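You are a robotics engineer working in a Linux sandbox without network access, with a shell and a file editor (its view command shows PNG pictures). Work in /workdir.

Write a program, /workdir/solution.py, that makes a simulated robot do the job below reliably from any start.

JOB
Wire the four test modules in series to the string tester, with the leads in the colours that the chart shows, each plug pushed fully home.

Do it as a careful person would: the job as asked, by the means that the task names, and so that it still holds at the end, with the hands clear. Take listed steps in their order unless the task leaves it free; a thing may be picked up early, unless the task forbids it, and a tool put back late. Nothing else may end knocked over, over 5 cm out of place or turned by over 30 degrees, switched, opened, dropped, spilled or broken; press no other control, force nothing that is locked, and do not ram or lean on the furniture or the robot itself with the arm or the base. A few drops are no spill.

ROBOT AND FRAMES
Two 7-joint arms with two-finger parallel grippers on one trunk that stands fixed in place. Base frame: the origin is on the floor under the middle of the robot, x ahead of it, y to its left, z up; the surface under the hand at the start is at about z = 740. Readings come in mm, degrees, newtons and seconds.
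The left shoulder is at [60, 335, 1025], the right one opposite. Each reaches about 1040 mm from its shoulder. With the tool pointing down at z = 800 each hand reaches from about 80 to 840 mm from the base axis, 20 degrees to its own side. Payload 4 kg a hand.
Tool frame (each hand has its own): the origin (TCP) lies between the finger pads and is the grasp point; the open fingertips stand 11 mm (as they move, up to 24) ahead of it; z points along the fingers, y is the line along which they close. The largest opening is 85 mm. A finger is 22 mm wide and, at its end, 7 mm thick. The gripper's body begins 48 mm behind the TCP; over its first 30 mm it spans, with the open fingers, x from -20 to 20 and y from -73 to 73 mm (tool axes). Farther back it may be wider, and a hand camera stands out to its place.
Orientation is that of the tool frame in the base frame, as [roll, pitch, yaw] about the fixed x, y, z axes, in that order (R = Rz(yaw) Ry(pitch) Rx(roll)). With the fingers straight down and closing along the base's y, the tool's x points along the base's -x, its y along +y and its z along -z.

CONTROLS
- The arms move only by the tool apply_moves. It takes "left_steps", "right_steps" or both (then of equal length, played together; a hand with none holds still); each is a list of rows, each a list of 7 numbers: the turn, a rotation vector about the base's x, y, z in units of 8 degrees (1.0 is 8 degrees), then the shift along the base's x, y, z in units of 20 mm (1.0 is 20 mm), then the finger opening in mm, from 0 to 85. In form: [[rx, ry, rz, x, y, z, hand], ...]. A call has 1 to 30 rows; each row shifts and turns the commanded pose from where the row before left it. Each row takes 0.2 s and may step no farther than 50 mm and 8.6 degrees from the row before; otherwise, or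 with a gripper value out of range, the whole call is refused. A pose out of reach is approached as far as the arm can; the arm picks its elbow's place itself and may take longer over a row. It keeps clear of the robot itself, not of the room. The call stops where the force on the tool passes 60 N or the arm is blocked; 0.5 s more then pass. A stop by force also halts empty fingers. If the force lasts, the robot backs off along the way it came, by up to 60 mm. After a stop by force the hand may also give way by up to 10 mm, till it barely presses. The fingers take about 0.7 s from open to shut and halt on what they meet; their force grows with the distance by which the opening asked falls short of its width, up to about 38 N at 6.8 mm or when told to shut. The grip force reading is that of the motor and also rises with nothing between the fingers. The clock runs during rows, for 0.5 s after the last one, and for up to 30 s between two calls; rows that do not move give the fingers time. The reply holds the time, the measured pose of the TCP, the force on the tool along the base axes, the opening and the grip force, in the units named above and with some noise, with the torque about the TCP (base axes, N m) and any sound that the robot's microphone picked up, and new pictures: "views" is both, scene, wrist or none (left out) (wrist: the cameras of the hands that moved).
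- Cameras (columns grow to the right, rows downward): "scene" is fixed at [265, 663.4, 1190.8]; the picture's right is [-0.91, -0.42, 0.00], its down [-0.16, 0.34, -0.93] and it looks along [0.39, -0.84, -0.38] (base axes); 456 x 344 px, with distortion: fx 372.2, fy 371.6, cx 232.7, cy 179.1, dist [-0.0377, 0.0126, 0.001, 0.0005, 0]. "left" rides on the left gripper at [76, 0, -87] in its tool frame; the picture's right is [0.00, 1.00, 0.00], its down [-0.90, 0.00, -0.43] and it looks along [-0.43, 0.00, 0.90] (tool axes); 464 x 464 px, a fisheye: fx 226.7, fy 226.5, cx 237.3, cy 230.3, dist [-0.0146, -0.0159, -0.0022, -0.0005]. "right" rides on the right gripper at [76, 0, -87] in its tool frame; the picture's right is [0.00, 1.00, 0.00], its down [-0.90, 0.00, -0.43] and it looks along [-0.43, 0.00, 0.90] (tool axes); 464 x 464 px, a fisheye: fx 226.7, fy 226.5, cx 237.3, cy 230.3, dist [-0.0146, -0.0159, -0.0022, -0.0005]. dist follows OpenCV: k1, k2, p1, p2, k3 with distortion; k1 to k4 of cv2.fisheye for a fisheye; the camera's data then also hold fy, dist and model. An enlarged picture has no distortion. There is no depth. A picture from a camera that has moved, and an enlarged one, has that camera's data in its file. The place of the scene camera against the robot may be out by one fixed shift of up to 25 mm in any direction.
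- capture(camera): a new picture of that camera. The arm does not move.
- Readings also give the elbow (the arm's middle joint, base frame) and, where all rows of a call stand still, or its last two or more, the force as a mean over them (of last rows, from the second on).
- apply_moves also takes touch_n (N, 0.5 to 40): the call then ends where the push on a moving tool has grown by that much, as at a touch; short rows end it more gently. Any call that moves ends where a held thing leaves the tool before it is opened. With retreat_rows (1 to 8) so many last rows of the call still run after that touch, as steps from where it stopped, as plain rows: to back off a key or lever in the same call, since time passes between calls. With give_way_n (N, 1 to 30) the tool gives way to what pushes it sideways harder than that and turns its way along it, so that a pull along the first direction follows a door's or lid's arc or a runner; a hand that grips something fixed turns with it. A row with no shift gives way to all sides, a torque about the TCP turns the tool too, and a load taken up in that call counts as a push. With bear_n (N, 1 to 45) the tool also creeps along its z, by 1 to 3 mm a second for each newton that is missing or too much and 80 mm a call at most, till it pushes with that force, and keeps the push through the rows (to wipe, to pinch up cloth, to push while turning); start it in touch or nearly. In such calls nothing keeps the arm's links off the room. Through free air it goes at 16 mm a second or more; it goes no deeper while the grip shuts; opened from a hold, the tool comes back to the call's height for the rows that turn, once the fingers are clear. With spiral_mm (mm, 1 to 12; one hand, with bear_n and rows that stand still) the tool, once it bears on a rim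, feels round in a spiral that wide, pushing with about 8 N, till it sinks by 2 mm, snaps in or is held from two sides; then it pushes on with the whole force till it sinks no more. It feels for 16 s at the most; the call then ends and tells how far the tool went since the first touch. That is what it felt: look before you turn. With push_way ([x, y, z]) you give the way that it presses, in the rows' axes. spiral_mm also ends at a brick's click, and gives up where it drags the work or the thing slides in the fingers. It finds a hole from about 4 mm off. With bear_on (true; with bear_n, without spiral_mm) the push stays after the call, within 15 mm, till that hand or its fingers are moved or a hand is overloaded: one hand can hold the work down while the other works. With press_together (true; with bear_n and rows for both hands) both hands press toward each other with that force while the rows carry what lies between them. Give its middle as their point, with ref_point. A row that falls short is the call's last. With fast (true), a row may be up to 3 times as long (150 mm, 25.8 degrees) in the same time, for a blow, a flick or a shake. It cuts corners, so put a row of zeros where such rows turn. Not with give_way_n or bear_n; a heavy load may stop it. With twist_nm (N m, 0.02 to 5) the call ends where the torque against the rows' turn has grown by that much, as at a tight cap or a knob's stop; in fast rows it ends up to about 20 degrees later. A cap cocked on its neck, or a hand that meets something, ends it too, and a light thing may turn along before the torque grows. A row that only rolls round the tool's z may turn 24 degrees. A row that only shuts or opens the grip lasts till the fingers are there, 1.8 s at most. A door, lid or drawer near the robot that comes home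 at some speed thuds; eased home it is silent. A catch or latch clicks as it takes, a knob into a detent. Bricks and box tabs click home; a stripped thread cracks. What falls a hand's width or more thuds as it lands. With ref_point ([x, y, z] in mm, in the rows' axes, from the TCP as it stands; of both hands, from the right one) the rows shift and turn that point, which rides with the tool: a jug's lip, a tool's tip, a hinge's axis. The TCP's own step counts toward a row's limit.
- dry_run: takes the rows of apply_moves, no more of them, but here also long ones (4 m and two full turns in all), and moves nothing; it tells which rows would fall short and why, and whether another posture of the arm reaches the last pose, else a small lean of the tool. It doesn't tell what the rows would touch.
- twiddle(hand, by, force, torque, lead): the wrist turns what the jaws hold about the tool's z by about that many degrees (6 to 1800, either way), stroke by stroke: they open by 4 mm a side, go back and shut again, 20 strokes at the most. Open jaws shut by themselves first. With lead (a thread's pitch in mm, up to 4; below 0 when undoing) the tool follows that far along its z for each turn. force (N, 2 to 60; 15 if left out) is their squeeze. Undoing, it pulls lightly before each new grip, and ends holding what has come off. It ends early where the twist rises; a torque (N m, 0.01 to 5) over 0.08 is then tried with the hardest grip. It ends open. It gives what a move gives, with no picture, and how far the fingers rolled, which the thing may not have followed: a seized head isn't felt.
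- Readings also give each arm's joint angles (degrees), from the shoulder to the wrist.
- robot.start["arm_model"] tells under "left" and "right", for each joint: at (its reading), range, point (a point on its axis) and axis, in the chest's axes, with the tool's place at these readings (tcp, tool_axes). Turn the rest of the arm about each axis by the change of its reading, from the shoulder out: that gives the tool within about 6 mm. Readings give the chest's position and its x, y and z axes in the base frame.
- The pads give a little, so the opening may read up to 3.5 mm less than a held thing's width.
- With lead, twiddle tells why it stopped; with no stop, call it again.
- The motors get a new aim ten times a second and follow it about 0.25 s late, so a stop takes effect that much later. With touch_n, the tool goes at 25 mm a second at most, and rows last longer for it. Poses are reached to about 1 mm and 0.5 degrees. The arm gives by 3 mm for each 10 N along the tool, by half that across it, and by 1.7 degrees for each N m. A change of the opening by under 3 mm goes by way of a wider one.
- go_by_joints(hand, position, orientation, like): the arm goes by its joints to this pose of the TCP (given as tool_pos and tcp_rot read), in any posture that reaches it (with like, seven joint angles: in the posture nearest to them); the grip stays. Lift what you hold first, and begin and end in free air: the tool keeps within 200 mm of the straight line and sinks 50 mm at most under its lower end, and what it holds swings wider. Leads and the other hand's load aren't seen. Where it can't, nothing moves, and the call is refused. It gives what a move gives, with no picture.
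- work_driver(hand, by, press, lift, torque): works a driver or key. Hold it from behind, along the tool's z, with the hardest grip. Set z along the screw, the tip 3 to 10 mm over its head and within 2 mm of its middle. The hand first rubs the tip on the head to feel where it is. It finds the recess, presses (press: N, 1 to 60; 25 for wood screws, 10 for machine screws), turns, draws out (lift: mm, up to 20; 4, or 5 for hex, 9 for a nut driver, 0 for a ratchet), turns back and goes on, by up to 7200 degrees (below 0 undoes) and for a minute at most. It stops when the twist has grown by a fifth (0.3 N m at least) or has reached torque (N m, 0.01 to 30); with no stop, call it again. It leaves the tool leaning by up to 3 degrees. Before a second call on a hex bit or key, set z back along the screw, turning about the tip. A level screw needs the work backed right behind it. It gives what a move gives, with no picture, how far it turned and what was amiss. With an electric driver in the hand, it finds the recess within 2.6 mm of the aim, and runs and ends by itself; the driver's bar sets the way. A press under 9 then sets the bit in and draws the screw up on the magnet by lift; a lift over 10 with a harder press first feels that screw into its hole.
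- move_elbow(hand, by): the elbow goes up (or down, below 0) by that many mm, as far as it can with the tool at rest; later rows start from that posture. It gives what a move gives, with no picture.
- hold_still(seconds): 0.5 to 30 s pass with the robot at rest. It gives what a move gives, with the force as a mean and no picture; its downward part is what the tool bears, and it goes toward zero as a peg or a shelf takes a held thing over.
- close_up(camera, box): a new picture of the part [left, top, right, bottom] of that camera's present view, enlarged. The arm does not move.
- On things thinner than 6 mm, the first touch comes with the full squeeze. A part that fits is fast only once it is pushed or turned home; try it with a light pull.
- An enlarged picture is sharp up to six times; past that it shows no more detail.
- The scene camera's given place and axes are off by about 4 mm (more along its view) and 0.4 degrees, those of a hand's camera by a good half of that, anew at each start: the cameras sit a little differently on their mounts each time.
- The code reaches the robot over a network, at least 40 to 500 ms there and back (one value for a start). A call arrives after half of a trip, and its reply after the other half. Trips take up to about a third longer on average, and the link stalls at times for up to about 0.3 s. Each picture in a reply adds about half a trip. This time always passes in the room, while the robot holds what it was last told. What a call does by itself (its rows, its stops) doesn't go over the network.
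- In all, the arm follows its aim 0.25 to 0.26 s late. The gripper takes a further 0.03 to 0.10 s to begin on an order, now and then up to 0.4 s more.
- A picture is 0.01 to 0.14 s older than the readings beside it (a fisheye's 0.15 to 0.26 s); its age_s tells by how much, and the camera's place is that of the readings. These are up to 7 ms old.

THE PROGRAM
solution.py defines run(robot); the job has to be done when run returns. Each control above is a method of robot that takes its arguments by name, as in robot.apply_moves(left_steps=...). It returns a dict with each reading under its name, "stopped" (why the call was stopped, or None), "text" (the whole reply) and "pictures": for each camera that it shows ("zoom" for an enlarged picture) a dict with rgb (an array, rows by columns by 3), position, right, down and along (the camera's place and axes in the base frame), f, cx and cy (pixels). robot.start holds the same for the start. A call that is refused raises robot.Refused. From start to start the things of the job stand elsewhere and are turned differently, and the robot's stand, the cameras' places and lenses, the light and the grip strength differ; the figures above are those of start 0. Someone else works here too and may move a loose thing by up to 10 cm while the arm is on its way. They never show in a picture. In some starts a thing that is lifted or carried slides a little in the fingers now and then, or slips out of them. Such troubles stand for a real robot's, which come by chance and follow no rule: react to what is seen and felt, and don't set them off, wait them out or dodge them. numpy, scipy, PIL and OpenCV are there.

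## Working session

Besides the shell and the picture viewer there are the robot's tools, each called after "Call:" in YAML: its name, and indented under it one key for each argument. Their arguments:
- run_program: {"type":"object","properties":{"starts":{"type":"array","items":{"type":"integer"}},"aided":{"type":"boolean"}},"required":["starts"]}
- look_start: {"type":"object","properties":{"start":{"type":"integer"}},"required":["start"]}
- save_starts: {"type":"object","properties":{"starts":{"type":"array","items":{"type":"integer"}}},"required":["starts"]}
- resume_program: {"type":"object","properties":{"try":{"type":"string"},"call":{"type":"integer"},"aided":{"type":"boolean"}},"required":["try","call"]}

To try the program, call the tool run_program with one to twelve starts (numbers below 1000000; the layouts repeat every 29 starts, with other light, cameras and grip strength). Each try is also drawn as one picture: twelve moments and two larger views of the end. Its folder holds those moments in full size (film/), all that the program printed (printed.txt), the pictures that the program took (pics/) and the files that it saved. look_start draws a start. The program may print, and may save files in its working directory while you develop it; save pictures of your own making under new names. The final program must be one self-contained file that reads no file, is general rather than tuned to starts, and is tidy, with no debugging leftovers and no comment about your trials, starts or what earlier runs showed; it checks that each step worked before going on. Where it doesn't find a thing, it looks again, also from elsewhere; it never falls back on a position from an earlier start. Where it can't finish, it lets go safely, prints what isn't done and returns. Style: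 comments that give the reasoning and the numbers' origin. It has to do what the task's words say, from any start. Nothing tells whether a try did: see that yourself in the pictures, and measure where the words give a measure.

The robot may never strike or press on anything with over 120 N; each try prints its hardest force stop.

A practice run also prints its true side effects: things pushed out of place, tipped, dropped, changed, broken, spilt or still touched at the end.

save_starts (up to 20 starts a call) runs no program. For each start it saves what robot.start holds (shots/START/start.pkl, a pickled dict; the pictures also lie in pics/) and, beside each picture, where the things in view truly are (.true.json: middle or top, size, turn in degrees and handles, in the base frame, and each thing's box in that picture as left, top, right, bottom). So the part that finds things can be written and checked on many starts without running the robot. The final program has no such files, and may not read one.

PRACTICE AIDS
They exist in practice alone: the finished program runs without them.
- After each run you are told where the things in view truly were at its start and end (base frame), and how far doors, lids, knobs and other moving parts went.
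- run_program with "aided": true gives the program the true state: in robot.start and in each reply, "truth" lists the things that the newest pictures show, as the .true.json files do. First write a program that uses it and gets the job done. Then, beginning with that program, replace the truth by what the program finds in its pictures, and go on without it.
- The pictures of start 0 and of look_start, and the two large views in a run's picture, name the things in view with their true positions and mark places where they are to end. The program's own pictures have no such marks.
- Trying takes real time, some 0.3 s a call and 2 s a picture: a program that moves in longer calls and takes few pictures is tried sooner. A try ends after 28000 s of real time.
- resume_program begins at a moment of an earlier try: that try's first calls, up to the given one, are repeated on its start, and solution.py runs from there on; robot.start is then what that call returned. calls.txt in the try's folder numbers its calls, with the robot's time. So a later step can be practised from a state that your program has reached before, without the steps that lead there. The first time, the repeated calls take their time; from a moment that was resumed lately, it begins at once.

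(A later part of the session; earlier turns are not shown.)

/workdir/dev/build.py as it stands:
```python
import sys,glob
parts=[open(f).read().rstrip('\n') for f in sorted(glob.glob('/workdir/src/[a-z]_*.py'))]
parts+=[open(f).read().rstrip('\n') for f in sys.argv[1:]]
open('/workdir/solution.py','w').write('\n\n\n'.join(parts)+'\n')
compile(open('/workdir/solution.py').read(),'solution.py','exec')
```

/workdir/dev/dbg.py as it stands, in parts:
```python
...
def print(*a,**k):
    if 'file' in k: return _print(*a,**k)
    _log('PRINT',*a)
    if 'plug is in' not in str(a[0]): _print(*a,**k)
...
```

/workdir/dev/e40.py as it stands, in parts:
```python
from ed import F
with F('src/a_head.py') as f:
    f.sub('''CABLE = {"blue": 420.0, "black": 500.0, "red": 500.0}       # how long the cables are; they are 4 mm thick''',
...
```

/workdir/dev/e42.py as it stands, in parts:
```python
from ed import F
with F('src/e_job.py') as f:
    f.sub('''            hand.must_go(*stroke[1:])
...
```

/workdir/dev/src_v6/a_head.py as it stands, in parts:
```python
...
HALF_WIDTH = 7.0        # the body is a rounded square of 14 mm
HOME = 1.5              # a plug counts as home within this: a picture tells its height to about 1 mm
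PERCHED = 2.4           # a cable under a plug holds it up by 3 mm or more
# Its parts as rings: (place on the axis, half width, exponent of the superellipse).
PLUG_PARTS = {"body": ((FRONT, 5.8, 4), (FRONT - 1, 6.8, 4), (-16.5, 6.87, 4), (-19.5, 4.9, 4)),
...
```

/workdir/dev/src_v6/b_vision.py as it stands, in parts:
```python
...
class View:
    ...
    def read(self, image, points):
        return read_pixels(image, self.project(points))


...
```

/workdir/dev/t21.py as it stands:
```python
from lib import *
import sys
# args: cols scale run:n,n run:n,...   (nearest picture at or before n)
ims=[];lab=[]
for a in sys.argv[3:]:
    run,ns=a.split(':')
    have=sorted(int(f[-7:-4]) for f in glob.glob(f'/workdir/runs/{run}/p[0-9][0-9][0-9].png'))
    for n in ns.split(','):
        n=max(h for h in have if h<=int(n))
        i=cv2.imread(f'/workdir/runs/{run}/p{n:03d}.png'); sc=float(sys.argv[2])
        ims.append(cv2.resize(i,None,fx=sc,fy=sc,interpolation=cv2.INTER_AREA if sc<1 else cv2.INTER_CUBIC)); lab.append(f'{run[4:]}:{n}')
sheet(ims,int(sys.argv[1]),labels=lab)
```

```bash
cd /workdir; grep -n "tester -\|tester +\|push\|SWEEP\|heard\|stopped" runs/043_start213/dbg.txt | cut -c1-200 | tail -50
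```

```text
12:[ 43    91s   113r]    >> apply_moves the right tool went since the first touch: [0.4, 0.0, -6.9] | heard: snap | stopped in row 3 (right hand): it sank and bears again, or is held from two sides; 
14:[ 43    91s   113r]   push True off [ 1.02 -0.36 -0.55] tilt [1.89 0.24] F [0.5, -1.0, 1.0] w 14.1 SNAP [790.0]
24:[ 64   137s   172r]    >> apply_moves the right tool went since the first touch: [-0.3, -1.1, -7.9] | heard: snap | stopped in row 3 (right hand): it sank and bears again, or is held from two sides
26:[ 64   137s   172r]   push True off [ 1.19  0.48 -0.83] tilt [ 2.09 -1.28] F [0.4, 0.0, 1.4] w 14.3 SNAP [790.0]
35:[ 84   183s   229r]    >> apply_moves the left tool went since the first touch: [0.1, 0.2, -6.6] | heard: snap | stopped in row 3 (left hand): it sank and bears again, or is held from two sides; th
37:[ 84   183s   229r]   push True off [ 0.5   0.24 -1.1 ] tilt [1.71 0.32] F [0.2, 0.4, -0.5] w 14.1 SNAP [789.0]
47:[104   228s   307r]    >> apply_moves the left tool went since the first touch: [0.1, -0.3, -6.8] | heard: snap | stopped in row 3 (left hand): it sank and bears again, or is held from two sides; t
49:[104   228s   307r]   push True off [ 0.42  0.51 -0.92] tilt [ 1.84 -0.33] F [0.6, 0.2, 0.0] w 13.7 SNAP [789.0]
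59:[127   280s   364r]    >> apply_moves the right tool went since the first touch: [-0.4, 0.0, -6.5] | heard: snap | stopped in row 3 (right hand): it sank and bears again, or is held from two sides;
61:[127   280s   364r]   push True off [ 0.17 -0.17 -0.91] tilt [1.55 0.68] F [0.8, 0.2, 1.3] w 14.0 SNAP [790.0]
70:[149   330s   439r]    >> apply_moves the left tool went since the first touch: [-0.3, 0.2, -6.2] | heard: snap | stopped in row 3 (left hand): it sank and bears again, or is held from two sides; t
72:[149   330s   439r]   push True off [ 0.46  0.48 -1.6 ] tilt [ 1.13 -0.14] F [0.3, -0.3, 1.8] w 15.9 SNAP [790.0]
75:[156   346s   460r] NEXT red[ 612.3 -102.2  746.9] b-61 p0 s0.95 err[ 0.3  1.8 -0.1] tester + clutter 0.00 swept 0.0
77:[157   346s   461r]   plan tester + right 66 0 [606. -93. 767. 479.  24.] 
78:[158   346s   463r]   CABLE tester + [-0.97  0.26]
82:[169   375s   514r]    >> apply_moves stopped in row 1 (right hand): the force on the tool changed by as much as was asked; the commanded pose now lies on the row's line, as far along as the tool g
84:[170   378s   525r]   SWEEP [-1.   0.3]
86:[176   393s   564r]    >> apply_moves the right tool went since the first touch: [0.3, -0.2, -6.2] | heard: snap | stopped in row 3 (right hand): it sank and bears again, or is held from two sides;
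88:[176   393s   564r]   push True off [ 1.13 -0.05 -1.99] tilt [0.76 0.19] F [0.8, 0.3, 1.8] w 14.0 SNAP [790.0]
89:[179   396s   568r]   proud tester + -0.2197592999701783 [[748.0, 70.0, 790.0]]
105:[229   540s   784r]    >> apply_moves the left tool went since the first touch: [-1.0, 0.3, -15.8] | heard: snap | stopped in row 3 (left hand): it sank and bears again, or is held from two sides;
107:[229   540s   784r]   push True off [-0.14  0.54 -0.67] tilt [ 1.34 -1.2 ] F [-0.2, -0.8, 1.1] w 13.8 SNAP [790.0]
110:[236   571s   817r] NEXT black[608.2 197.  746.9] b104 p0 s0.91 err[ 0.2  2.  -0.1] tester - clutter 0.00 swept 0.0
112:[237   571s   819r]   plan tester - left 66 -20 [611. 183. 767. 284.  24.] repose
117:[252   612s   888r]    >> apply_moves the left tool went since the first touch: [-0.9, 0.2, -5.6] | heard: snap | stopped in row 3 (left hand): it sank and bears again, or is held from two sides; 
119:[252   612s   888r]   push True off [-0.26  0.81  0.88] tilt [ 1.23 -1.05] F [0.7, -0.5, 0.7] w 14.1 SNAP [791.0]
120:[255   614s   894r]   proud tester - 1.7438715764432118 [[748.0, 120.0, 792.0]]
128:[275   666s  1010r]    >> apply_moves the left tool went since the first touch: [0.1, 0.0, -6.5] | heard: snap | stopped in row 3 (left hand): it sank and bears again, or is held from two sides; t
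130:[275   666s  1010r]   push True off [ 0.38 -0.1  -0.87] tilt [1.64 0.27] F [0.5, 0.4, 0.2] w 15.9 SNAP [790.0]
136:[291   695s  1049r]   proud tester + 0.4687420851761317 [[748.0, 70.0, 790.0]]
137:[294   702s  1056r]   proud tester - 1.7647356792991786 [[748.0, 120.0, 792.0]]
139:[299   714s  1068r]   proud tester - 1.43880431122534 [[748.0, 120.0, 792.0]]
```

```bash
cd /workdir/dev; python3 t21.py 4 1 043_start213:238,255,294,299; python3 - <<'E'
import glob,re,numpy as np
# measured proud against the true height, at the let-go picture and in inspection
A={'letgo':[], 'insp':[]}
for f in sorted(glob.glob('/workdir/runs/028_*/dbg.txt')+glob.glob('/workdir/runs/034_*/dbg.txt')+glob.glob('/workdir/runs/037_*/dbg.txt')+glob.glob('/workdir/runs/043_*/dbg.txt')):
    L=[l for l in open(f) if ' mv ' not in l and '>>' not in l]
    for i,l in enumerate(L):
        m=re.search(r'proud (module \d .|tester .) (\S+) \[\[.*?, (\d+\.\d)\]',l)
        if m: A['letgo' if 'push True' in L[i-1] else 'insp'].append((np.nan if m[2]=='None' else float(m[2]),float(m[3]),f[14:-8],m[1],l[1:4]))
for k,v in A.items():
    a=np.array([x[:2] for x in v]); home=a[:,1]<=790
    print(k,len(a),'none',np.isnan(a[:,0]).sum(),'home pct',np.nanpercentile(a[home,0],[0,1,10,50,90,97,99,100]).round(2))
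    print([ (round(x[0],2),)+x[1:] for x in v if x[1]>790 or x[0]>0.9])
E
```

```text
letgo 395 none 0 home pct [-1.42 -1.29 -0.92 -0.37  0.21  0.43  0.62  0.93]
[(0.93, 790.0, '028_start65', 'module 3 -', '254'), (1.79, 793.0, '028_start68', 'module 3 -', '247'), (1.76, 792.0, '028_start70', 'module 3 +', '293'), (1.74, 792.0, '043_start213', 'tester -', '255')]
insp 415 none 3 home pct [-5.16 -4.3  -1.17 -0.31  0.53  1.1   1.77  4.27]
[(1.27, 790.0, '028_start58', 'module 1 -', '285'), (1.3, 790.0, '028_start59', 'module 1 +', '262'), (0.98, 790.0, '028_start61', 'module 1 -', '312'), (1.57, 793.0, '028_start70', 'module 3 +', '322'), (1.89, 793.0, '028_start70', 'module 3 +', '324'), (1.89, 793.0, '028_start70', 'module 3 +', '327'), (4.27, 790.0, '028_start71', 'tester -', '426'), (2.65, 790.0, '034_start73', 'tester -', '256'), (3.12, 791.0, '034_start74', 'tester +', '411'), (1.79, 791.0, '034_start74', 'tester +', '413'), (2.07, 791.0, '034_start74', 'tester +', '415'), (1.69, 790.0, '034_start74', 'module 1 -', '445'), (1.16, 790.0, '034_start74', 'module 1 -', '447'), (1.1, 790.0, '034_start74', 'module 1 +', '449'), (1.97, 790.0, '034_start74', 'module 1 -', '471'), (0.91, 790.0, '034_start74', 'module 1 -', '473'), (0.99, 790.0, '034_start76', 'tester -', '324'), (2.35, 790.0, '034_start76', 'module 1 -', '330'), (1.14, 790.0, '034_start83', 'tester -', '296'), (1.78, 790.0, '034_start83', 'module 1 -', '302'), (0.94, 790.0, '037_start122', 'module 2 +', '344'), (1.07, 790.0, '037_start122', 'module 1 +', '350'), (1.76, 792.0, '043_start213', 'tester -', '294'), (1.44, 792.0, '043_start213', 'tester -', '299'), (1.5, 790.0, '043_start216', 'module 1 -', '288'), (1.43, 789.0, '043_start219', 'module 1 -', '343')]
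```

View /workdir/view/a.png

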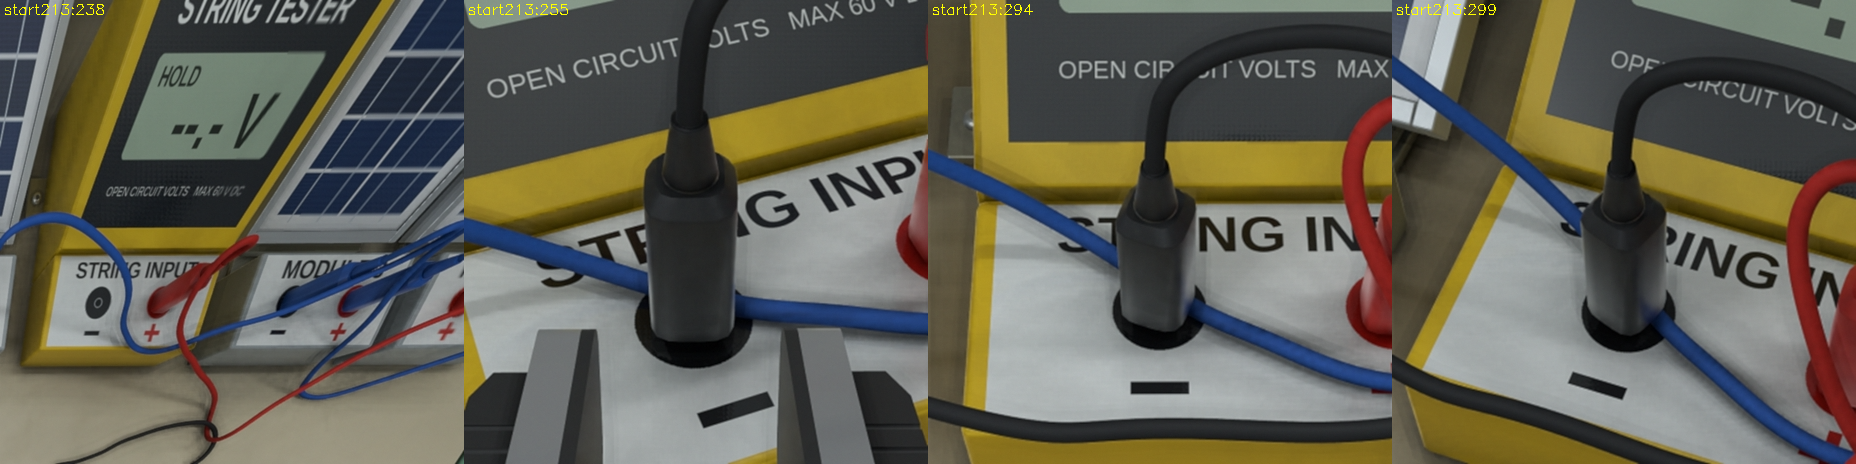

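```bash
cd /workdir; python3 - <<'E'
p='src/a_head.py'; s=open(p).read()
old=s[s.index('HOME = 1.5'):s.index('# Its parts as rings')]
s=s.replace(old,'HOME = 1.3              # a picture tells a plug\'s height to 1 mm; a cable under it holds it up by 2\n')
open(p,'w').write(s)
p='src/e_job.py'; s=open(p).read()
assert s.count('PERCHED')==1
open(p,'w').write(s.replace('PERCHED','HOME'))
E
grep -n HOME src/*; python3 dev/res.py 043_start213 236
```

```text
src/a_head.py:41:HOME = 1.3              # a picture tells a plug's height to 1 mm; a cable under it holds it up by 2
src/e_job.py:454:        if (self.proud(view, plan.socket, plan.plug.colour) or 0) < HOME:
src/e_job.py:494:                if out < HOME:
src/e_job.py:738:            if out is not None and out >= HOME:
['module 3 +', 'module 4 -', 'module 2 -', 'module 1 +', 'module 3 -', 'module 2 +', 'tester +', 'module 4 +']
```

Call:
resume_program:
  try: "043_start213"
  call: 236
  aided: true

```text
start 213: the program ran to its end; ended at 785 s after 97 calls; force stops 0; side effects: none; picture: runs/044_start213/film.png
truly, at the start (base frame, mm): black tester lead middle [492.0, 124.0, 744.0]; black banana plug middle [501.0, 271.0, 747.0], turned -3.0 degrees; black banana plug middle [543.0, 255.0, 747.0], turned 1.0 degrees; red tester lead middle [552.0, 24.0, 746.0]; red banana plug middle [553.0, -119.0, 747.0], turned -61.0 degrees; red banana plug middle [606.0, -107.0, 747.0], turned 20.0 degrees; blue link lead middle [634.0, 303.0, 743.0]; blue banana plug middle [580.0, 413.0, 747.0], turned 159.0 degrees; blue banana plug middle [620.0, 425.0, 747.0], turned 91.0 degrees; blue link lead middle [620.0, -32.0, 748.0]; blue banana plug middle [634.0, 90.0, 747.0], turned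 142.0 degrees; blue banana plug middle [674.0, 77.0, 747.0], turned 143.0 degrees; blue link lead middle [656.0, -133.0, 743.0]; blue banana plug middle [587.0, -230.0, 747.0], turned 114.0 degrees; blue banana plug middle [621.0, -252.0, 747.0], turned 27.0 degrees; corner cap middle [567.0, -450.0, 747.0], turned 4.0 degrees
truly, at the end (base frame, mm): black tester lead middle [735.0, 180.0, 819.0]; black banana plug middle [748.0, 365.0, 790.0], turned 68.0 degrees; black banana plug middle [748.0, 120.0, 789.0], turned -20.0 degrees; red tester lead middle [732.0, -10.0, 812.0]; red banana plug middle [748.0, -175.0, 790.0], turned -1.0 degrees; red banana plug middle [748.0, 70.0, 790.0], turned 0.0 degrees; blue link lead middle [735.0, 314.0, 801.0]; blue banana plug middle [748.0, 415.0, 790.0], turned 89.0 degrees; blue banana plug middle [748.0, 275.0, 789.0], turned 1.0 degrees; blue link lead middle [749.0, 80.0, 813.0]; blue banana plug middle [748.0, 225.0, 790.0], turned 66.0 degrees; blue banana plug middle [748.0, -35.0, 790.0], turned 0.0 degrees; blue link lead middle [724.0, -140.0, 796.0]; blue banana plug middle [748.0, -225.0, 790.0], turned 87.0 degrees; blue banana plug middle [748.0, -85.0, 790.0], turned -179.0 degrees; corner cap middle [567.0, -450.0, 747.0], turned 4.0 degrees
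real 1187
```

```bash
cd /workdir; grep -v " mv \|bear from\|measure\|held\|survey" runs/044_start213/dbg.txt | cut -c1-150 | head -40
```

```text
[  7   577s   845r] NEXT black[608.4 196.7 746.9] b104 p0 s0.90 err[ 0.4  1.7 -0.1] tester - clutter 0.00 swept 0.0
[  8   577s   847r]   plan tester - left 66 -20 [611. 182. 767. 284.  24.] repose
[ 12   593s   864r]    joints left [ 9. 23.  9. 92. -4. 60.  0.] -> [ 8. 23.  7. 92. -3. 60.  0.]
[ 17   601s   874r]   picked w 13.8 err [0.02 0.47 0.57] (66, 5.3)
[ 24   632s   961r]    >> apply_moves the left tool went since the first touch: [1.3, 0.2, -4.7]
[ 25   633s   963r]   push False off [1.22 0.04 0.46] tilt [ 1.42 -0.55] F [-7.2, -2.1, 15.9] w 13.8  [792.0]
[ 31   645s   999r]    >> apply_moves stopped in row 1 (left hand): the force on the tool changed by as much as was asked; the commanded pose now lies
[ 32   648s  1012r]   SWEEP [-1  0]
[ 40   666s  1054r]   push True off [ 0.7   0.06 -1.26] tilt [ 1.65 -0.58] F [0.7, 0.4, 1.3] w 13.8 SNAP [789.0]
[ 43   668s  1058r]   proud tester - 0.31294363749441345 [[748.0, 120.0, 789.0]]
[ 47   684s  1070r] NEXT black[532.6 165.3 746.9] b126 p0 s0.89 err[ 0.6  1.3 -1.1] module 1 - clutter 0.19 swept 0.0
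[ 48   684s  1071r]   plan module 1 - left 66 0 [540. 153. 770. 308.  24.] 
[ 56   696s  1080r]   picked w 15.9 err [-1.2  -0.7   2.14] (66, 5.3)
[ 63   720s  1136r]   push True off [ 0.64  0.71 -1.37] tilt [ 1.51 -0.11] F [1.1, -0.5, 0.3] w 15.9 SNAP [790.0]
[ 66   723s  1142r]   proud module 1 - -0.01006309847821285 [[748.0, 365.0, 790.0]]
[ 69   737s  1151r]   proud module 4 - -0.04370988660787134 [[748.0, -225.0, 790.0]]
[ 71   739s  1153r]   proud module 4 + 0.4067626306384682 [[748.0, -175.0, 790.0]]
[ 73   741s  1155r]   proud module 3 + 0.3370342043290293 [[748.0, -85.0, 790.0]]
[ 76   745s  1158r]   proud module 3 - -0.8353841109967561 [[748.0, -35.0, 790.0]]
[ 79   749s  1161r]   proud tester + 0.707383264516352 [[748.0, 70.0, 790.0]]
[ 82   756s  1166r]   proud tester - -1.9861920505984472 [[748.0, 120.0, 789.0]]
[ 84   758s  1168r]   proud module 2 + -0.4271370949636548 [[748.0, 225.0, 790.0]]
[ 86   761s  1170r]   proud module 2 - -0.763191520543046 [[748.0, 275.0, 789.0]]
[ 88   763s  1172r]   proud module 1 - -0.8836683264576095 [[748.0, 365.0, 790.0]]
[ 90   765s  1174r]   proud module 1 + 0.07056789925650264 [[748.0, 415.0, 790.0]]
[ 90   765s  1174r] INSPECT True
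[ 97   784s  1187r] END [['bla', [748.0, 365.0, 790.0], [748.0, 120.0, 789.0]], ['red', [748.0, -175.0, 790.0], [748.0, 70.0, 790.0]], ['blu', [748.0,
```

```bash
cd /workdir; diff dev/src_v6/e_job.py src/e_job.py; python3 dev/build.py; awk 'length>110{print FILENAME": "FNR": "length}' solution.py; cp -r src dev/src_v7; cp solution.py dev/final_v7.py; md5sum solution.py
```

```text
65a66,71
>     def way_in(self, where):
>         """Onto a plug that is in its socket.  Coming in level, the fingers would wrap a cable that
>         hangs in front of it round the plug and pinch it; so they pass over that and come down."""
>         over = raised(where, 20)
>         return [*self.way_out(over)[::-1], over, where]
> 
411a418,423
>     @staticmethod
>     def press(hand, **options):
>         """Pushes straight down and tells whether a plug snapped in; 20 N is enough for that."""
>         hand.play([[0] * 7] * 3, bear_n=20, push_way=[0, 0, -1], **options)
>         return "snap" in hand.reply["text"]
> 
422,425c434,438
<         # 20 N is enough for a pin to snap in; the spiral covers what the pictures may be out by.
<         hand.play([[0] * 7] * 3, bear_n=20, spiral_mm=4, push_way=[0, 0, -1],
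<                   ref_point=(hand.pose.axes @ tip).tolist())
<         return "snap" in hand.reply["text"]
---
>         # The spiral covers what the pictures may be out by.
>         if self.press(hand, spiral_mm=4, ref_point=(hand.pose.axes @ tip).tolist()):
>             return True
>         # With the pin in, it takes a cable at the plug's edge for a rim and never pushes fully.
>         return hand.pose.place(tip)[2] < hole[2] - 8 and self.press(hand)
433a447,460
>     def let_go(self, plan):
>         """Lets go of a plug that has snapped in and tells whether it is home; if not, takes it again."""
>         hand, grasp = plan.hand, plan.hand.stance
>         back, away = plan.way_out(grasp)
>         hand.grip(OPEN)
>         hand.go(back, rest=SETTLE)
>         view = hand.zoom(self.rig.sockets[plan.socket] + 22 * UP, 35)
>         if (self.proud(view, plan.socket, plan.plug.colour) or 0) < HOME:
>             self.leave(hand, away)
>             return True
>         hand.must_go(*plan.way_in(grasp)[1:], touch_n=TAUT)
>         hand.grip(0)
>         return False
> 
444,454c471,472
<                 if self.push_in(plan, held):
<                     grasp = hand.stance
<                     back, away = plan.way_out(grasp)
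<                     hand.grip(OPEN)
<                     hand.go(back, rest=SETTLE)
<                     view = hand.zoom(self.rig.sockets[socket] + 22 * UP, 35)
<                     if (self.proud(view, socket, plan.plug.colour) or 0) < PERCHED:
<                         self.leave(hand, away)
<                         return
<                     hand.must_go(grasp)
<                     hand.grip(0)
---
>                 if self.push_in(plan, held) and self.let_go(plan):
>                     return
605c623
<         hand, way_in = plan.hand, [*plan.way_out(grasp)[::-1], grasp]
---
>         hand, way_in = plan.hand, plan.way_in(grasp)
610a629,633
>     def back_out(self, plan):
>         """Leaves a plug the way the hand came in, so that a cable under the fingers is not hooked."""
>         plan.hand.grip(OPEN)
>         self.leave(plan.hand, *plan.way_in(plan.hand.stance)[-2::-1])
> 
612c635,636
<         """Whether the unit's other plug may be keeping this one out, with a cable yet to be untwisted."""
---
>         """Whether the unit's other plug may be keeping this one out, with a cable yet to be untwisted.
>         A black one is suspected only after a failure, as any cable's shadow can pass for it."""
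614c638,639
<         if other not in self.rig.seated or other in self.untwisted:
---
>         colour = self.rig.seated.get(other)
>         if colour is None or other in self.untwisted:
617c642
<                 or self.cable_across(hand, socket, [self.rig.seated[other]]) is not None)
---
>                 or colour != "black" and self.cable_across(hand, socket, [colour]) is not None)
634c659
<         self.leave(hand, *plan.way_out(stroke[0]))
---
>         self.back_out(plan)
637,638c662,663
<         """Draws a plug that stands `out` too high from its socket, takes it on a detour if one is
<         given, and puts it in again."""
---
>         """Presses home a plug that stands `out` too high.  If that fails, or if a detour is given,
>         draws it from its socket, takes it on the detour and puts it in again."""
642a668,670
>         if not detour and self.press(hand):
>             self.back_out(plan)
>             return
9c57e59424cc030b9244d300bc44215b  solution.py
```

Call:
run_program:
  starts: [300,301,302,303,304,305,306,307,308,309,310,311]
  aided: false

```text
start 300: the program ran to its end; ended at 890 s after 403 calls; force stops 0; side effects: none; picture: runs/045_start300/film.png
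truly, at the start (base frame, mm): black tester lead middle [492.0, 124.0, 744.0]; black banana plug middle [501.0, 271.0, 747.0], turned -3.0 degrees; black banana plug middle [543.0, 255.0, 747.0], turned 1.0 degrees; red tester lead middle [552.0, 24.0, 746.0]; red banana plug middle [553.0, -119.0, 747.0], turned -61.0 degrees; red banana plug middle [606.0, -107.0, 747.0], turned 20.0 degrees; blue link lead middle [634.0, 303.0, 743.0]; blue banana plug middle [580.0, 413.0, 747.0], turned 159.0 degrees; blue banana plug middle [620.0, 425.0, 747.0], turned 91.0 degrees; blue link lead middle [620.0, -32.0, 748.0]; blue banana plug middle [634.0, 90.0, 747.0], turned 142.0 degrees; blue banana plug middle [674.0, 77.0, 747.0], turned 143.0 degrees; blue link lead middle [656.0, -133.0, 743.0]; blue banana plug middle [587.0, -230.0, 747.0], turned 114.0 degrees; blue banana plug middle [621.0, -252.0, 747.0], turned 27.0 degrees
truly, at the end (base frame, mm): black tester lead middle [705.0, 215.0, 789.0]; black banana plug middle [748.0, 365.0, 790.0], turned 1.0 degrees; black banana plug middle [748.0, 120.0, 790.0], turned -22.0 degrees; red tester lead middle [725.0, -12.0, 801.0]; red banana plug middle [748.0, -175.0, 790.0], turned -179.0 degrees; red banana plug middle [748.0, 70.0, 790.0], turned -179.0 degrees; blue link lead middle [734.0, 318.0, 803.0]; blue banana plug middle [748.0, 415.0, 790.0], turned 88.0 degrees; blue banana plug middle [748.0, 275.0, 790.0], turned 83.0 degrees; blue link lead middle [741.0, 72.0, 813.0]; blue banana plug middle [748.0, 225.0, 790.0], turned 11.0 degrees; blue banana plug middle [748.0, -35.0, 790.0], turned 0.0 degrees; blue link lead middle [723.0, -139.0, 796.0]; blue banana plug middle [748.0, -225.0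, 790.0], turned 77.0 degrees; blue banana plug middle [748.0, -85.0, 790.0], turned -179.0 degrees; corner cap middle [567.0, -450.0, 747.0], turned 4.0 degrees
Trying again: the fingers came down on something

start 301: the program ran to its end; ended at 566 s after 298 calls; force stops 0; side effects: none; picture: runs/045_start301/film.png
truly, at the start (base frame, mm): black tester lead middle [554.0, 89.0, 743.0]; black banana plug middle [522.0, 231.0, 747.0], turned 21.0 degrees; black banana plug middle [562.0, 232.0, 747.0], turned 16.0 degrees; red tester lead middle [545.0, -138.0, 743.0]; red banana plug middle [553.0, -282.0, 747.0], turned 146.0 degrees; red banana plug middle [594.0, -274.0, 747.0], turned 100.0 degrees; blue link lead middle [602.0, 144.0, 744.0]; blue banana plug middle [624.0, 266.0, 747.0], turned 153.0 degrees; blue banana plug middle [661.0, 249.0, 747.0], turned 143.0 degrees; blue link lead middle [666.0, -101.0, 743.0]; blue banana plug middle [625.0, 14.0, 747.0], turned 153.0 degrees; blue banana plug middle [666.0, 21.0, 747.0], turned 85.0 degrees; blue link lead middle [610.0, -251.0, 744.0]; blue banana plug middle [563.0, -362.0, 747.0], turned 117.0 degrees; blue banana plug middle [604.0, -372.0, 747.0], turned 116.0 degrees
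truly, at the end (base frame, mm): black tester lead middle [737.0, 141.0, 804.0]; black banana plug middle [748.0, 265.0, 790.0], turned 1.0 degrees; black banana plug middle [748.0, 20.0, 790.0], turned 0.0 degrees; red tester lead middle [718.0, -125.0, 792.0]; red banana plug middle [748.0, -30.0, 790.0], turned 179.0 degrees; red banana plug middle [748.0, -275.0, 790.0], turned 0.0 degrees; blue link lead middle [743.0, 209.0, 805.0]; blue banana plug middle [748.0, 315.0, 790.0], turned 89.0 degrees; blue banana plug middle [748.0, 175.0, 790.0], turned 0.0 degrees; blue link lead middle [741.0, -19.0, 812.0]; blue banana plug middle [748.0, 125.0, 790.0], turned 22.0 degrees; blue banana plug middle [748.0, -135.0, 790.0], turned -1.0 degrees; blue link lead middle [804.0, -252.0, 877.0]; blue banana plug middle [748.0, -185.0, 790.0], turned -180.0 degrees; blue banana plug middle [748.0, -324.0, 790.0], turned -114.0 degrees; corner cap middle [567.0, -550.0, 747.0], turned 4.0 degrees

start 302: the program ran to its end; ended at 567 s after 293 calls; force stops 0; side effects: none; picture: runs/045_start302/film.png
truly, at the start (base frame, mm): black tester lead middle [558.0, 146.0, 743.0]; black banana plug middle [488.0, 272.0, 747.0], turned 61.0 degrees; black banana plug middle [528.0, 287.0, 747.0], turned 71.0 degrees; red tester lead middle [522.0, -140.0, 743.0]; red banana plug middle [449.0, -268.0, 747.0], turned -117.0 degrees; red banana plug middle [500.0, -280.0, 747.0], turned 73.0 degrees; blue link lead middle [583.0, 95.0, 743.0]; blue banana plug middle [545.0, 208.0, 747.0], turned 43.0 degrees; blue banana plug middle [588.0, 214.0, 747.0], turned 32.0 degrees; blue link lead middle [595.0, -116.0, 743.0]; blue banana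 plug middle [588.0, 6.0, 747.0], turned 128.0 degrees; blue banana plug middle [629.0, 1.0, 747.0], turned 125.0 degrees; blue link lead middle [502.0, -242.0, 744.0]; blue banana plug middle [489.0, -362.0, 747.0], turned 171.0 degrees; blue banana plug middle [531.0, -361.0, 747.0], turned 173.0 degrees
truly, at the end (base frame, mm): black tester lead middle [693.0, 65.0, 807.0]; black banana plug middle [698.0, 215.0, 790.0], turned 90.0 degrees; black banana plug middle [698.0, -30.0, 790.0], turned 1.0 degrees; red tester lead middle [686.0, -195.0, 803.0]; red banana plug middle [698.0, -325.0, 790.0], turned -2.0 degrees; red banana plug middle [698.0, -80.0, 790.0], turned -180.0 degrees; blue link lead middle [700.0, 153.0, 818.0]; blue banana plug middle [698.0, 265.0, 790.0], turned 87.0 degrees; blue banana plug middle [698.0, 125.0, 789.0], turned 0.0 degrees; blue link lead middle [700.0, -72.0, 810.0]; blue banana plug middle [698.0, 75.0, 790.0], turned 0.0 degrees; blue banana plug middle [698.0, -185.0, 790.0], turned 0.0 degrees; blue link lead middle [683.0, -271.0, 812.0]; blue banana plug middle [698.0, -375.0, 790.0], turned 89.0 degrees; blue banana plug middle [698.0, -235.0, 790.0], turned -180.0 degrees; corner cap middle [517.0, -600.0, 747.0], turned 4.0 degrees

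start 303: the program ran to its end; ended at 736 s after 308 calls; force stops 0; side effects: none; picture: runs/045_start303/film.png
truly, at the start (base frame, mm): black tester lead middle [536.0, 215.0, 745.0]; black banana plug middle [471.0, 349.0, 747.0], turned -170.0 degrees; black banana plug middle [525.0, 355.0, 747.0], turned -111.0 degrees; red tester lead middle [469.0, -54.0, 743.0]; red banana plug middle [501.0, -195.0, 747.0], turned 161.0 degrees; red banana plug middle [540.0, -179.0, 747.0], turned 62.0 degrees; blue link lead middle [557.0, 262.0, 744.0]; blue banana plug middle [574.0, 384.0, 747.0], turned 156.0 degrees; blue banana plug middle [614.0, 370.0, 747.0], turned 145.0 degrees; blue link lead middle [573.0, -67.0, 743.0]; blue banana plug middle [544.0, 52.0, 747.0], turned 147.0 degrees; blue banana plug middle [586.0, 54.0, 747.0], turned 82.0 degrees; blue link lead middle [650.0, -162.0, 761.0]; blue banana plug middle [588.0, -257.0, 747.0], turned 137.0 degrees; blue banana plug middle [624.0, -280.0, 747.0], turned 125.0 degrees
truly, at the end (base frame, mm): black tester lead middle [739.0, 194.0, 833.0]; black banana plug middle [698.0, 70.0, 790.0], turned 1.0 degrees; black banana plug middle [698.0, 315.0, 790.0], turned 0.0 degrees; red tester lead middle [675.0, -75.0, 803.0]; red banana plug middle [698.0, -225.0, 790.0], turned -179.0 degrees; red banana plug middle [698.0, 20.0, 790.0], turned 180.0 degrees; blue link lead middle [711.0, 248.0, 812.0]; blue banana plug middle [698.0, 365.0, 790.0], turned 24.0 degrees; blue banana plug middle [698.0, 225.0, 790.0], turned 0.0 degrees; blue link lead middle [700.0, 11.0, 832.0]; blue banana plug middle [698.0, 175.0, 790.0], turned 63.0 degrees; blue banana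 plug middle [698.0, -85.0, 790.0], turned -1.0 degrees; blue link lead middle [682.0, -171.0, 800.0]; blue banana plug middle [698.0, -275.0, 790.0], turned 157.0 degrees; blue banana plug middle [698.0, -134.0, 790.0], turned 112.0 degrees; corner cap middle [517.0, -500.0, 747.0], turned 4.0 degrees

start 304: the program ran to its end; ended at 586 s after 272 calls; force stops 0; side effects: none; picture: runs/045_start304/film.png
truly, at the start (base frame, mm): black tester lead middle [485.0, 39.0, 743.0]; black banana plug middle [499.0, 183.0, 747.0], turned 30.0 degrees; black banana plug middle [540.0, 172.0, 747.0], turned -103.0 degrees; red tester lead middle [431.0, -101.0, 742.0]; red banana plug middle [467.0, -241.0, 747.0], turned -165.0 degrees; red banana plug middle [510.0, -222.0, 747.0], turned -169.0 degrees; blue link lead middle [540.0, 189.0, 743.0]; blue banana plug middle [537.0, 312.0, 747.0], turned 117.0 degrees; blue banana plug middle [578.0, 305.0, 747.0], turned 125.0 degrees; blue link lead middle [606.0, -119.0, 743.0]; blue banana plug middle [586.0, 2.0, 747.0], turned 143.0 degrees; blue banana plug middle [628.0, 1.0, 747.0], turned 75.0 degrees; blue link lead middle [448.0, -227.0, 744.0]; blue banana plug middle [508.0, -332.0, 747.0], turned -156.0 degrees; blue banana plug middle [540.0, -308.0, 747.0], turned -150.0 degrees
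truly, at the end (base frame, mm): black tester lead middle [680.0, 113.0, 795.0]; black banana plug middle [698.0, 265.0, 790.0], turned 1.0 degrees; black banana plug middle [698.0, 20.0, 790.0], turned 1.0 degrees; red tester lead middle [678.0, -137.0, 797.0]; red banana plug middle [698.0, -274.0, 790.0], turned -179.0 degrees; red banana plug middle [698.0, -30.0, 789.0], turned 180.0 degrees; blue link lead middle [684.0, 212.0, 803.0]; blue banana plug middle [698.0, 315.0, 790.0], turned 66.0 degrees; blue banana plug middle [698.0, 175.0, 790.0], turned 1.0 degrees; blue link lead middle [691.0, -19.0, 813.0]; blue banana plug middle [698.0, 125.0, 790.0], turned 23.0 degrees; blue banana plug middle [698.0, -135.0, 790.0], turned -1.0 degrees; blue link lead middle [676.0, -219.0, 804.0]; blue banana plug middle [698.0, -325.0, 790.0], turned 179.0 degrees; blue banana plug middle [698.0, -185.0, 790.0], turned 178.0 degrees; corner cap middle [517.0, -550.0, 747.0], turned 4.0 degrees

start 305: the program ran to its end; ended at 638 s after 268 calls; force stops 0; side effects: none; picture: runs/045_start305/film.png
truly, at the start (base frame, mm): black tester lead middle [559.0, 58.0, 743.0]; black banana plug middle [541.0, 201.0, 747.0], turned 39.0 degrees; black banana plug middle [583.0, 200.0, 747.0], turned 137.0 degrees; red tester lead middle [496.0, -146.0, 744.0]; red banana plug middle [527.0, -287.0, 747.0], turned -68.0 degrees; red banana plug middle [567.0, -273.0, 747.0], turned -69.0 degrees; blue link lead middle [624.0, 137.0, 743.0]; blue banana plug middle [617.0, 259.0, 747.0], turned 137.0 degrees; blue banana plug middle [658.0, 254.0, 747.0], turned 69.0 degrees; blue link lead middle [535.0, -191.0, 743.0]; blue banana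 plug middle [594.0, -84.0, 747.0], turned 105.0 degrees; blue banana plug middle [627.0, -110.0, 747.0], turned 93.0 degrees; blue link lead middle [579.0, -322.0, 743.0]; blue banana plug middle [498.0, -416.0, 747.0], turned 62.0 degrees; blue banana plug middle [538.0, -432.0, 747.0], turned 118.0 degrees
truly, at the end (base frame, mm): black tester lead middle [731.0, 18.0, 802.0]; black banana plug middle [748.0, 165.0, 790.0], turned 1.0 degrees; black banana plug middle [748.0, -80.0, 790.0], turned 1.0 degrees; red tester lead middle [731.0, -224.0, 803.0]; red banana plug middle [748.0, -375.0, 789.0], turned 179.0 degrees; red banana plug middle [748.0, -130.0, 790.0], turned -179.0 degrees; blue link lead middle [733.0, 114.0, 800.0]; blue banana plug middle [748.0, 215.0, 789.0], turned 90.0 degrees; blue banana plug middle [748.0, 75.0, 789.0], turned 1.0 degrees; blue link lead middle [741.0, -121.0, 822.0]; blue banana plug middle [748.0, 25.0, 790.0], turned 90.0 degrees; blue banana plug middle [748.0, -235.0, 790.0], turned 1.0 degrees; blue link lead middle [737.0, -322.0, 798.0]; blue banana plug middle [748.0, -425.0, 790.0], turned 91.0 degrees; blue banana plug middle [748.0, -285.0, 790.0], turned -180.0 degrees; corner cap middle [567.0, -650.0, 747.0], turned 4.0 degrees

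start 306: the program ran to its end; ended at 683 s after 315 calls; force stops 0; side effects: none; picture: runs/045_start306/film.png
truly, at the start (base frame, mm): black tester lead middle [584.0, 205.0, 743.0]; black banana plug middle [546.0, 344.0, 747.0], turned 47.0 degrees; black banana plug middle [588.0, 349.0, 747.0], turned 144.0 degrees; red tester lead middle [564.0, -209.0, 744.0]; red banana plug middle [529.0, -347.0, 747.0], turned 155.0 degrees; red banana plug middle [570.0, -352.0, 747.0], turned 153.0 degrees; blue link lead middle [674.0, 213.0, 743.0]; blue banana plug middle [632.0, 327.0, 747.0], turned 154.0 degrees; blue banana plug middle [673.0, 337.0, 747.0], turned 149.0 degrees; blue link lead middle [603.0, -66.0, 744.0]; blue banana plug middle [624.0, 59.0, 747.0], turned -7.0 degrees; blue banana plug middle [661.0, 36.0, 747.0], turned -5.0 degrees; blue link lead middle [621.0, -125.0, 743.0]; blue banana plug middle [584.0, -241.0, 747.0], turned 137.0 degrees; blue banana plug middle [625.0, -247.0, 747.0], turned 131.0 degrees; corner cap middle [567.0, -550.0, 747.0], turned 4.0 degrees
truly, at the end (base frame, mm): black tester lead middle [731.0, 111.0, 804.0]; black banana plug middle [748.0, 265.0, 790.0], turned 1.0 degrees; black banana plug middle [748.0, 20.0, 790.0], turned 0.0 degrees; red tester lead middle [741.0, -162.0, 800.0]; red banana plug middle [748.0, -30.0, 790.0], turned -180.0 degrees; red banana plug middle [748.0, -275.0, 790.0], turned 178.0 degrees; blue link lead middle [734.0, 211.0, 800.0]; blue banana plug middle [748.0, 315.0, 790.0], turned 22.0 degrees; blue banana plug middle [748.0, 175.0, 790.0], turned 1.0 degrees; blue link lead middle [740.0, -25.0, 812.0]; blue banana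 plug middle [748.0, -135.0, 790.0], turned -1.0 degrees; blue banana plug middle [748.0, 125.0, 790.0], turned -86.0 degrees; blue link lead middle [731.0, -223.0, 801.0]; blue banana plug middle [748.0, -325.0, 790.0], turned 91.0 degrees; blue banana plug middle [748.0, -185.0, 790.0], turned 92.0 degrees; corner cap middle [567.0, -550.0, 747.0], turned 4.0 degrees

start 307: the program ran to its end; ended at 548 s after 282 calls; force stops 0; side effects: none; picture: runs/045_start307/film.png
truly, at the start (base frame, mm): black tester lead middle [538.0, 142.0, 743.0]; black banana plug middle [534.0, 286.0, 747.0], turned 33.0 degrees; black banana plug middle [576.0, 281.0, 747.0], turned 131.0 degrees; red tester lead middle [621.0, 7.0, 743.0]; red banana plug middle [535.0, -111.0, 747.0], turned 116.0 degrees; red banana plug middle [572.0, -128.0, 747.0], turned -1.0 degrees; blue link lead middle [610.0, 295.0, 743.0]; blue banana plug middle [598.0, 416.0, 747.0], turned 139.0 degrees; blue banana plug middle [640.0, 413.0, 747.0], turned 72.0 degrees; blue link lead middle [650.0, 19.0, 745.0]; blue banana plug middle [611.0, 134.0, 747.0], turned -110.0 degrees; blue banana plug middle [649.0, 141.0, 747.0], turned 164.0 degrees; blue link lead middle [615.0, -188.0, 743.0]; blue banana plug middle [628.0, -312.0, 747.0], turned 106.0 degrees; blue banana plug middle [666.0, -293.0, 747.0], turned 169.0 degrees
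truly, at the end (base frame, mm): black tester lead middle [731.0, 168.0, 802.0]; black banana plug middle [748.0, 315.0, 790.0], turned 2.0 degrees; black banana plug middle [748.0, 70.0, 790.0], turned 1.0 degrees; red tester lead middle [740.0, -49.0, 817.0]; red banana plug middle [748.0, 20.0, 790.0], turned -180.0 degrees; red banana plug middle [748.0, -225.0, 790.0], turned -92.0 degrees; blue link lead middle [738.0, 261.0, 800.0]; blue banana plug middle [748.0, 365.0, 790.0], turned 87.0 degrees; blue banana plug middle [748.0, 225.0, 790.0], turned -2.0 degrees; blue link lead middle [741.0, 30.0, 814.0]; blue banana plug middle [748.0, 175.0, 790.0], turned 26.0 degrees; blue banana plug middle [748.0, -85.0, 790.0], turned 0.0 degrees; blue link lead middle [730.0, -169.0, 802.0]; blue banana plug middle [748.0, -275.0, 790.0], turned -179.0 degrees; blue banana plug middle [748.0, -135.0, 790.0], turned -180.0 degrees; corner cap middle [567.0, -500.0, 747.0], turned 4.0 degrees

start 308: the program ran to its end; ended at 527 s after 266 calls; force stops 0; side effects: none; picture: runs/045_start308/film.png
truly, at the start (base frame, mm): black tester lead middle [444.0, 140.0, 743.0]; black banana plug middle [485.0, 278.0, 747.0], turned 4.0 degrees; black banana plug middle [523.0, 260.0, 747.0], turned 8.0 degrees; red tester lead middle [425.0, -210.0, 742.0]; red banana plug middle [456.0, -351.0, 747.0], turned -169.0 degrees; red banana plug middle [496.0, -336.0, 747.0], turned -170.0 degrees; blue link lead middle [598.0, 94.0, 743.0]; blue banana plug middle [594.0, 192.0, 747.0], turned 179.0 degrees; blue banana plug middle [633.0, 207.0, 747.0], turned -178.0 degrees; blue link lead middle [631.0, -103.0, 743.0]; blue banana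 plug middle [579.0, 5.0, 747.0], turned 35.0 degrees; blue banana plug middle [618.0, 21.0, 747.0], turned 153.0 degrees; blue link lead middle [612.0, -296.0, 743.0]; blue banana plug middle [591.0, -416.0, 747.0], turned 142.0 degrees; blue banana plug middle [633.0, -416.0, 747.0], turned 138.0 degrees
truly, at the end (base frame, mm): black tester lead middle [673.0, 70.0, 800.0]; black banana plug middle [698.0, 215.0, 790.0], turned 1.0 degrees; black banana plug middle [698.0, -30.0, 790.0], turned 1.0 degrees; red tester lead middle [681.0, -176.0, 803.0]; red banana plug middle [698.0, -325.0, 790.0], turned -179.0 degrees; red banana plug middle [698.0, -80.0, 790.0], turned 179.0 degrees; blue link lead middle [665.0, 174.0, 793.0]; blue banana plug middle [698.0, 265.0, 790.0], turned 2.0 degrees; blue banana plug middle [698.0, 125.0, 790.0], turned -21.0 degrees; blue link lead middle [698.0, -73.0, 813.0]; blue banana plug middle [698.0, 75.0, 790.0], turned 1.0 degrees; blue banana plug middle [698.0, -185.0, 790.0], turned 0.0 degrees; blue link lead middle [687.0, -269.0, 800.0]; blue banana plug middle [698.0, -374.0, 790.0], turned 112.0 degrees; blue banana plug middle [698.0, -235.0, 790.0], turned 178.0 degrees; corner cap middle [517.0, -600.0, 747.0], turned 4.0 degrees

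start 309: the program ran to its end; ended at 710 s after 309 calls; force stops 0; side effects: none; picture: runs/045_start309/film.png
truly, at the start (base frame, mm): black tester lead middle [438.0, 109.0, 742.0]; black banana plug middle [479.0, 247.0, 747.0], turned -4.0 degrees; black banana plug middle [517.0, 229.0, 747.0], turned -1.0 degrees; red tester lead middle [402.0, -120.0, 734.0]; red banana plug middle [463.0, -250.0, 747.0], turned -147.0 degrees; red banana plug middle [498.0, -227.0, 747.0], turned -147.0 degrees; blue link lead middle [555.0, 160.0, 743.0]; blue banana plug middle [580.0, 280.0, 747.0], turned 120.0 degrees; blue banana plug middle [619.0, 264.0, 747.0], turned 112.0 degrees; blue link lead middle [605.0, -206.0, 743.0]; blue banana plug middle [569.0, -89.0, 747.0], turned 155.0 degrees; blue banana plug middle [611.0, -84.0, 747.0], turned 126.0 degrees; blue link lead middle [578.0, -280.0, 745.0]; blue banana plug middle [507.0, -379.0, 747.0], turned 12.0 degrees; blue banana plug middle [545.0, -397.0, 747.0], turned -7.0 degrees; corner cap middle [517.0, -600.0, 747.0], turned 4.0 degrees
truly, at the end (base frame, mm): black tester lead middle [673.0, 76.0, 799.0]; black banana plug middle [698.0, 215.0, 790.0], turned 1.0 degrees; black banana plug middle [698.0, -30.0, 790.0], turned -1.0 degrees; red tester lead middle [678.0, -174.0, 802.0]; red banana plug middle [698.0, -325.0, 790.0], turned -179.0 degrees; red banana plug middle [698.0, -80.0, 790.0], turned -180.0 degrees; blue link lead middle [683.0, 167.0, 802.0]; blue banana plug middle [698.0, 265.0, 790.0], turned 87.0 degrees; blue banana plug middle [698.0, 125.0, 790.0], turned 83.0 degrees; blue link lead middle [675.0, -80.0, 806.0]; blue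 banana plug middle [698.0, 75.0, 790.0], turned -2.0 degrees; blue banana plug middle [698.0, -185.0, 790.0], turned 0.0 degrees; blue link lead middle [687.0, -269.0, 800.0]; blue banana plug middle [698.0, -375.0, 790.0], turned 92.0 degrees; blue banana plug middle [698.0, -235.0, 790.0], turned -178.0 degrees; corner cap middle [517.0, -600.0, 747.0], turned 4.0 degrees

start 310: the program ran to its end; ended at 667 s after 311 calls; force stops 0; side effects: none; picture: runs/045_start310/film.png
truly, at the start (base frame, mm): black tester lead middle [568.0, 190.0, 743.0]; black banana plug middle [516.0, 325.0, 747.0], turned 53.0 degrees; black banana plug middle [557.0, 334.0, 747.0], turned 150.0 degrees; red tester lead middle [631.0, -138.0, 743.0]; red banana plug middle [559.0, -264.0, 747.0], turned 81.0 degrees; red banana plug middle [598.0, -279.0, 747.0], turned 57.0 degrees; blue link lead middle [659.0, 154.0, 743.0]; blue banana plug middle [616.0, 269.0, 747.0], turned 154.0 degrees; blue banana plug middle [658.0, 276.0, 747.0], turned 86.0 degrees; blue link lead middle [667.0, -112.0, 745.0]; blue banana plug middle [594.0, -18.0, 747.0], turned 68.0 degrees; blue banana plug middle [629.0, 5.0, 747.0], turned 180.0 degrees; blue link lead middle [612.0, -248.0, 747.0]; blue banana plug middle [594.0, -366.0, 747.0], turned 144.0 degrees; blue banana plug middle [636.0, -367.0, 747.0], turned 128.0 degrees
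truly, at the end (base frame, mm): black tester lead middle [724.0, 119.0, 800.0]; black banana plug middle [748.0, 265.0, 790.0], turned 0.0 degrees; black banana plug middle [748.0, 20.0, 790.0], turned 1.0 degrees; red tester lead middle [737.0, -152.0, 806.0]; red banana plug middle [748.0, -274.0, 790.0], turned -1.0 degrees; red banana plug middle [748.0, -30.0, 790.0], turned 179.0 degrees; blue link lead middle [732.0, 216.0, 803.0]; blue banana plug middle [748.0, 315.0, 790.0], turned 66.0 degrees; blue banana plug middle [748.0, 175.0, 790.0], turned 91.0 degrees; blue link lead middle [741.0, -25.0, 813.0]; blue banana plug middle [748.0, 125.0, 790.0], turned 3.0 degrees; blue banana plug middle [748.0, -135.0, 790.0], turned -1.0 degrees; blue link lead middle [726.0, -221.0, 803.0]; blue banana plug middle [748.0, -325.0, 790.0], turned 179.0 degrees; blue banana plug middle [748.0, -185.0, 790.0], turned 180.0 degrees; corner cap middle [567.0, -550.0, 747.0], turned 4.0 degrees

start 311: the program ran to its end; ended at 659 s after 292 calls; force stops 0; side effects: none; picture: runs/045_start311/film.png
truly, at the start (base frame, mm): black tester lead middle [479.0, 26.0, 743.0]; black banana plug middle [442.0, 165.0, 747.0], turned 50.0 degrees; black banana plug middle [484.0, 170.0, 747.0], turned 96.0 degrees; red tester lead middle [442.0, -104.0, 743.0]; red banana plug middle [444.0, -247.0, 747.0], turned 107.0 degrees; red banana plug middle [497.0, -240.0, 747.0], turned 60.0 degrees; blue link lead middle [540.0, 190.0, 743.0]; blue banana plug middle [513.0, 309.0, 747.0], turned 147.0 degrees; blue banana plug middle [555.0, 311.0, 747.0], turned 78.0 degrees; blue link lead middle [631.0, -53.0, 743.0]; blue banana plug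 middle [577.0, 53.0, 747.0], turned 165.0 degrees; blue banana plug middle [616.0, 70.0, 747.0], turned 157.0 degrees; blue link lead middle [448.0, -236.0, 743.0]; blue banana plug middle [468.0, -356.0, 747.0], turned 169.0 degrees; blue banana plug middle [508.0, -342.0, 747.0], turned 96.0 degrees
truly, at the end (base frame, mm): black tester lead middle [679.0, 117.0, 801.0]; black banana plug middle [698.0, 265.0, 789.0], turned 0.0 degrees; black banana plug middle [698.0, 20.0, 790.0], turned 0.0 degrees; red tester lead middle [676.0, -122.0, 796.0]; red banana plug middle [698.0, -275.0, 790.0], turned 179.0 degrees; red banana plug middle [698.0, -30.0, 790.0], turned 179.0 degrees; blue link lead middle [687.0, 211.0, 799.0]; blue banana plug middle [698.0, 315.0, 789.0], turned 90.0 degrees; blue banana plug middle [698.0, 175.0, 790.0], turned -2.0 degrees; blue link lead middle [690.0, -20.0, 812.0]; blue banana plug middle [698.0, 125.0, 790.0], turned -18.0 degrees; blue banana plug middle [698.0, -135.0, 790.0], turned 1.0 degrees; blue link lead middle [682.0, -225.0, 803.0]; blue banana plug middle [698.0, -325.0, 790.0], turned 114.0 degrees; blue banana plug middle [698.0, -185.0, 790.0], turned 178.0 degrees; corner cap middle [517.0, -550.0, 747.0], turned 4.0 degrees
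```

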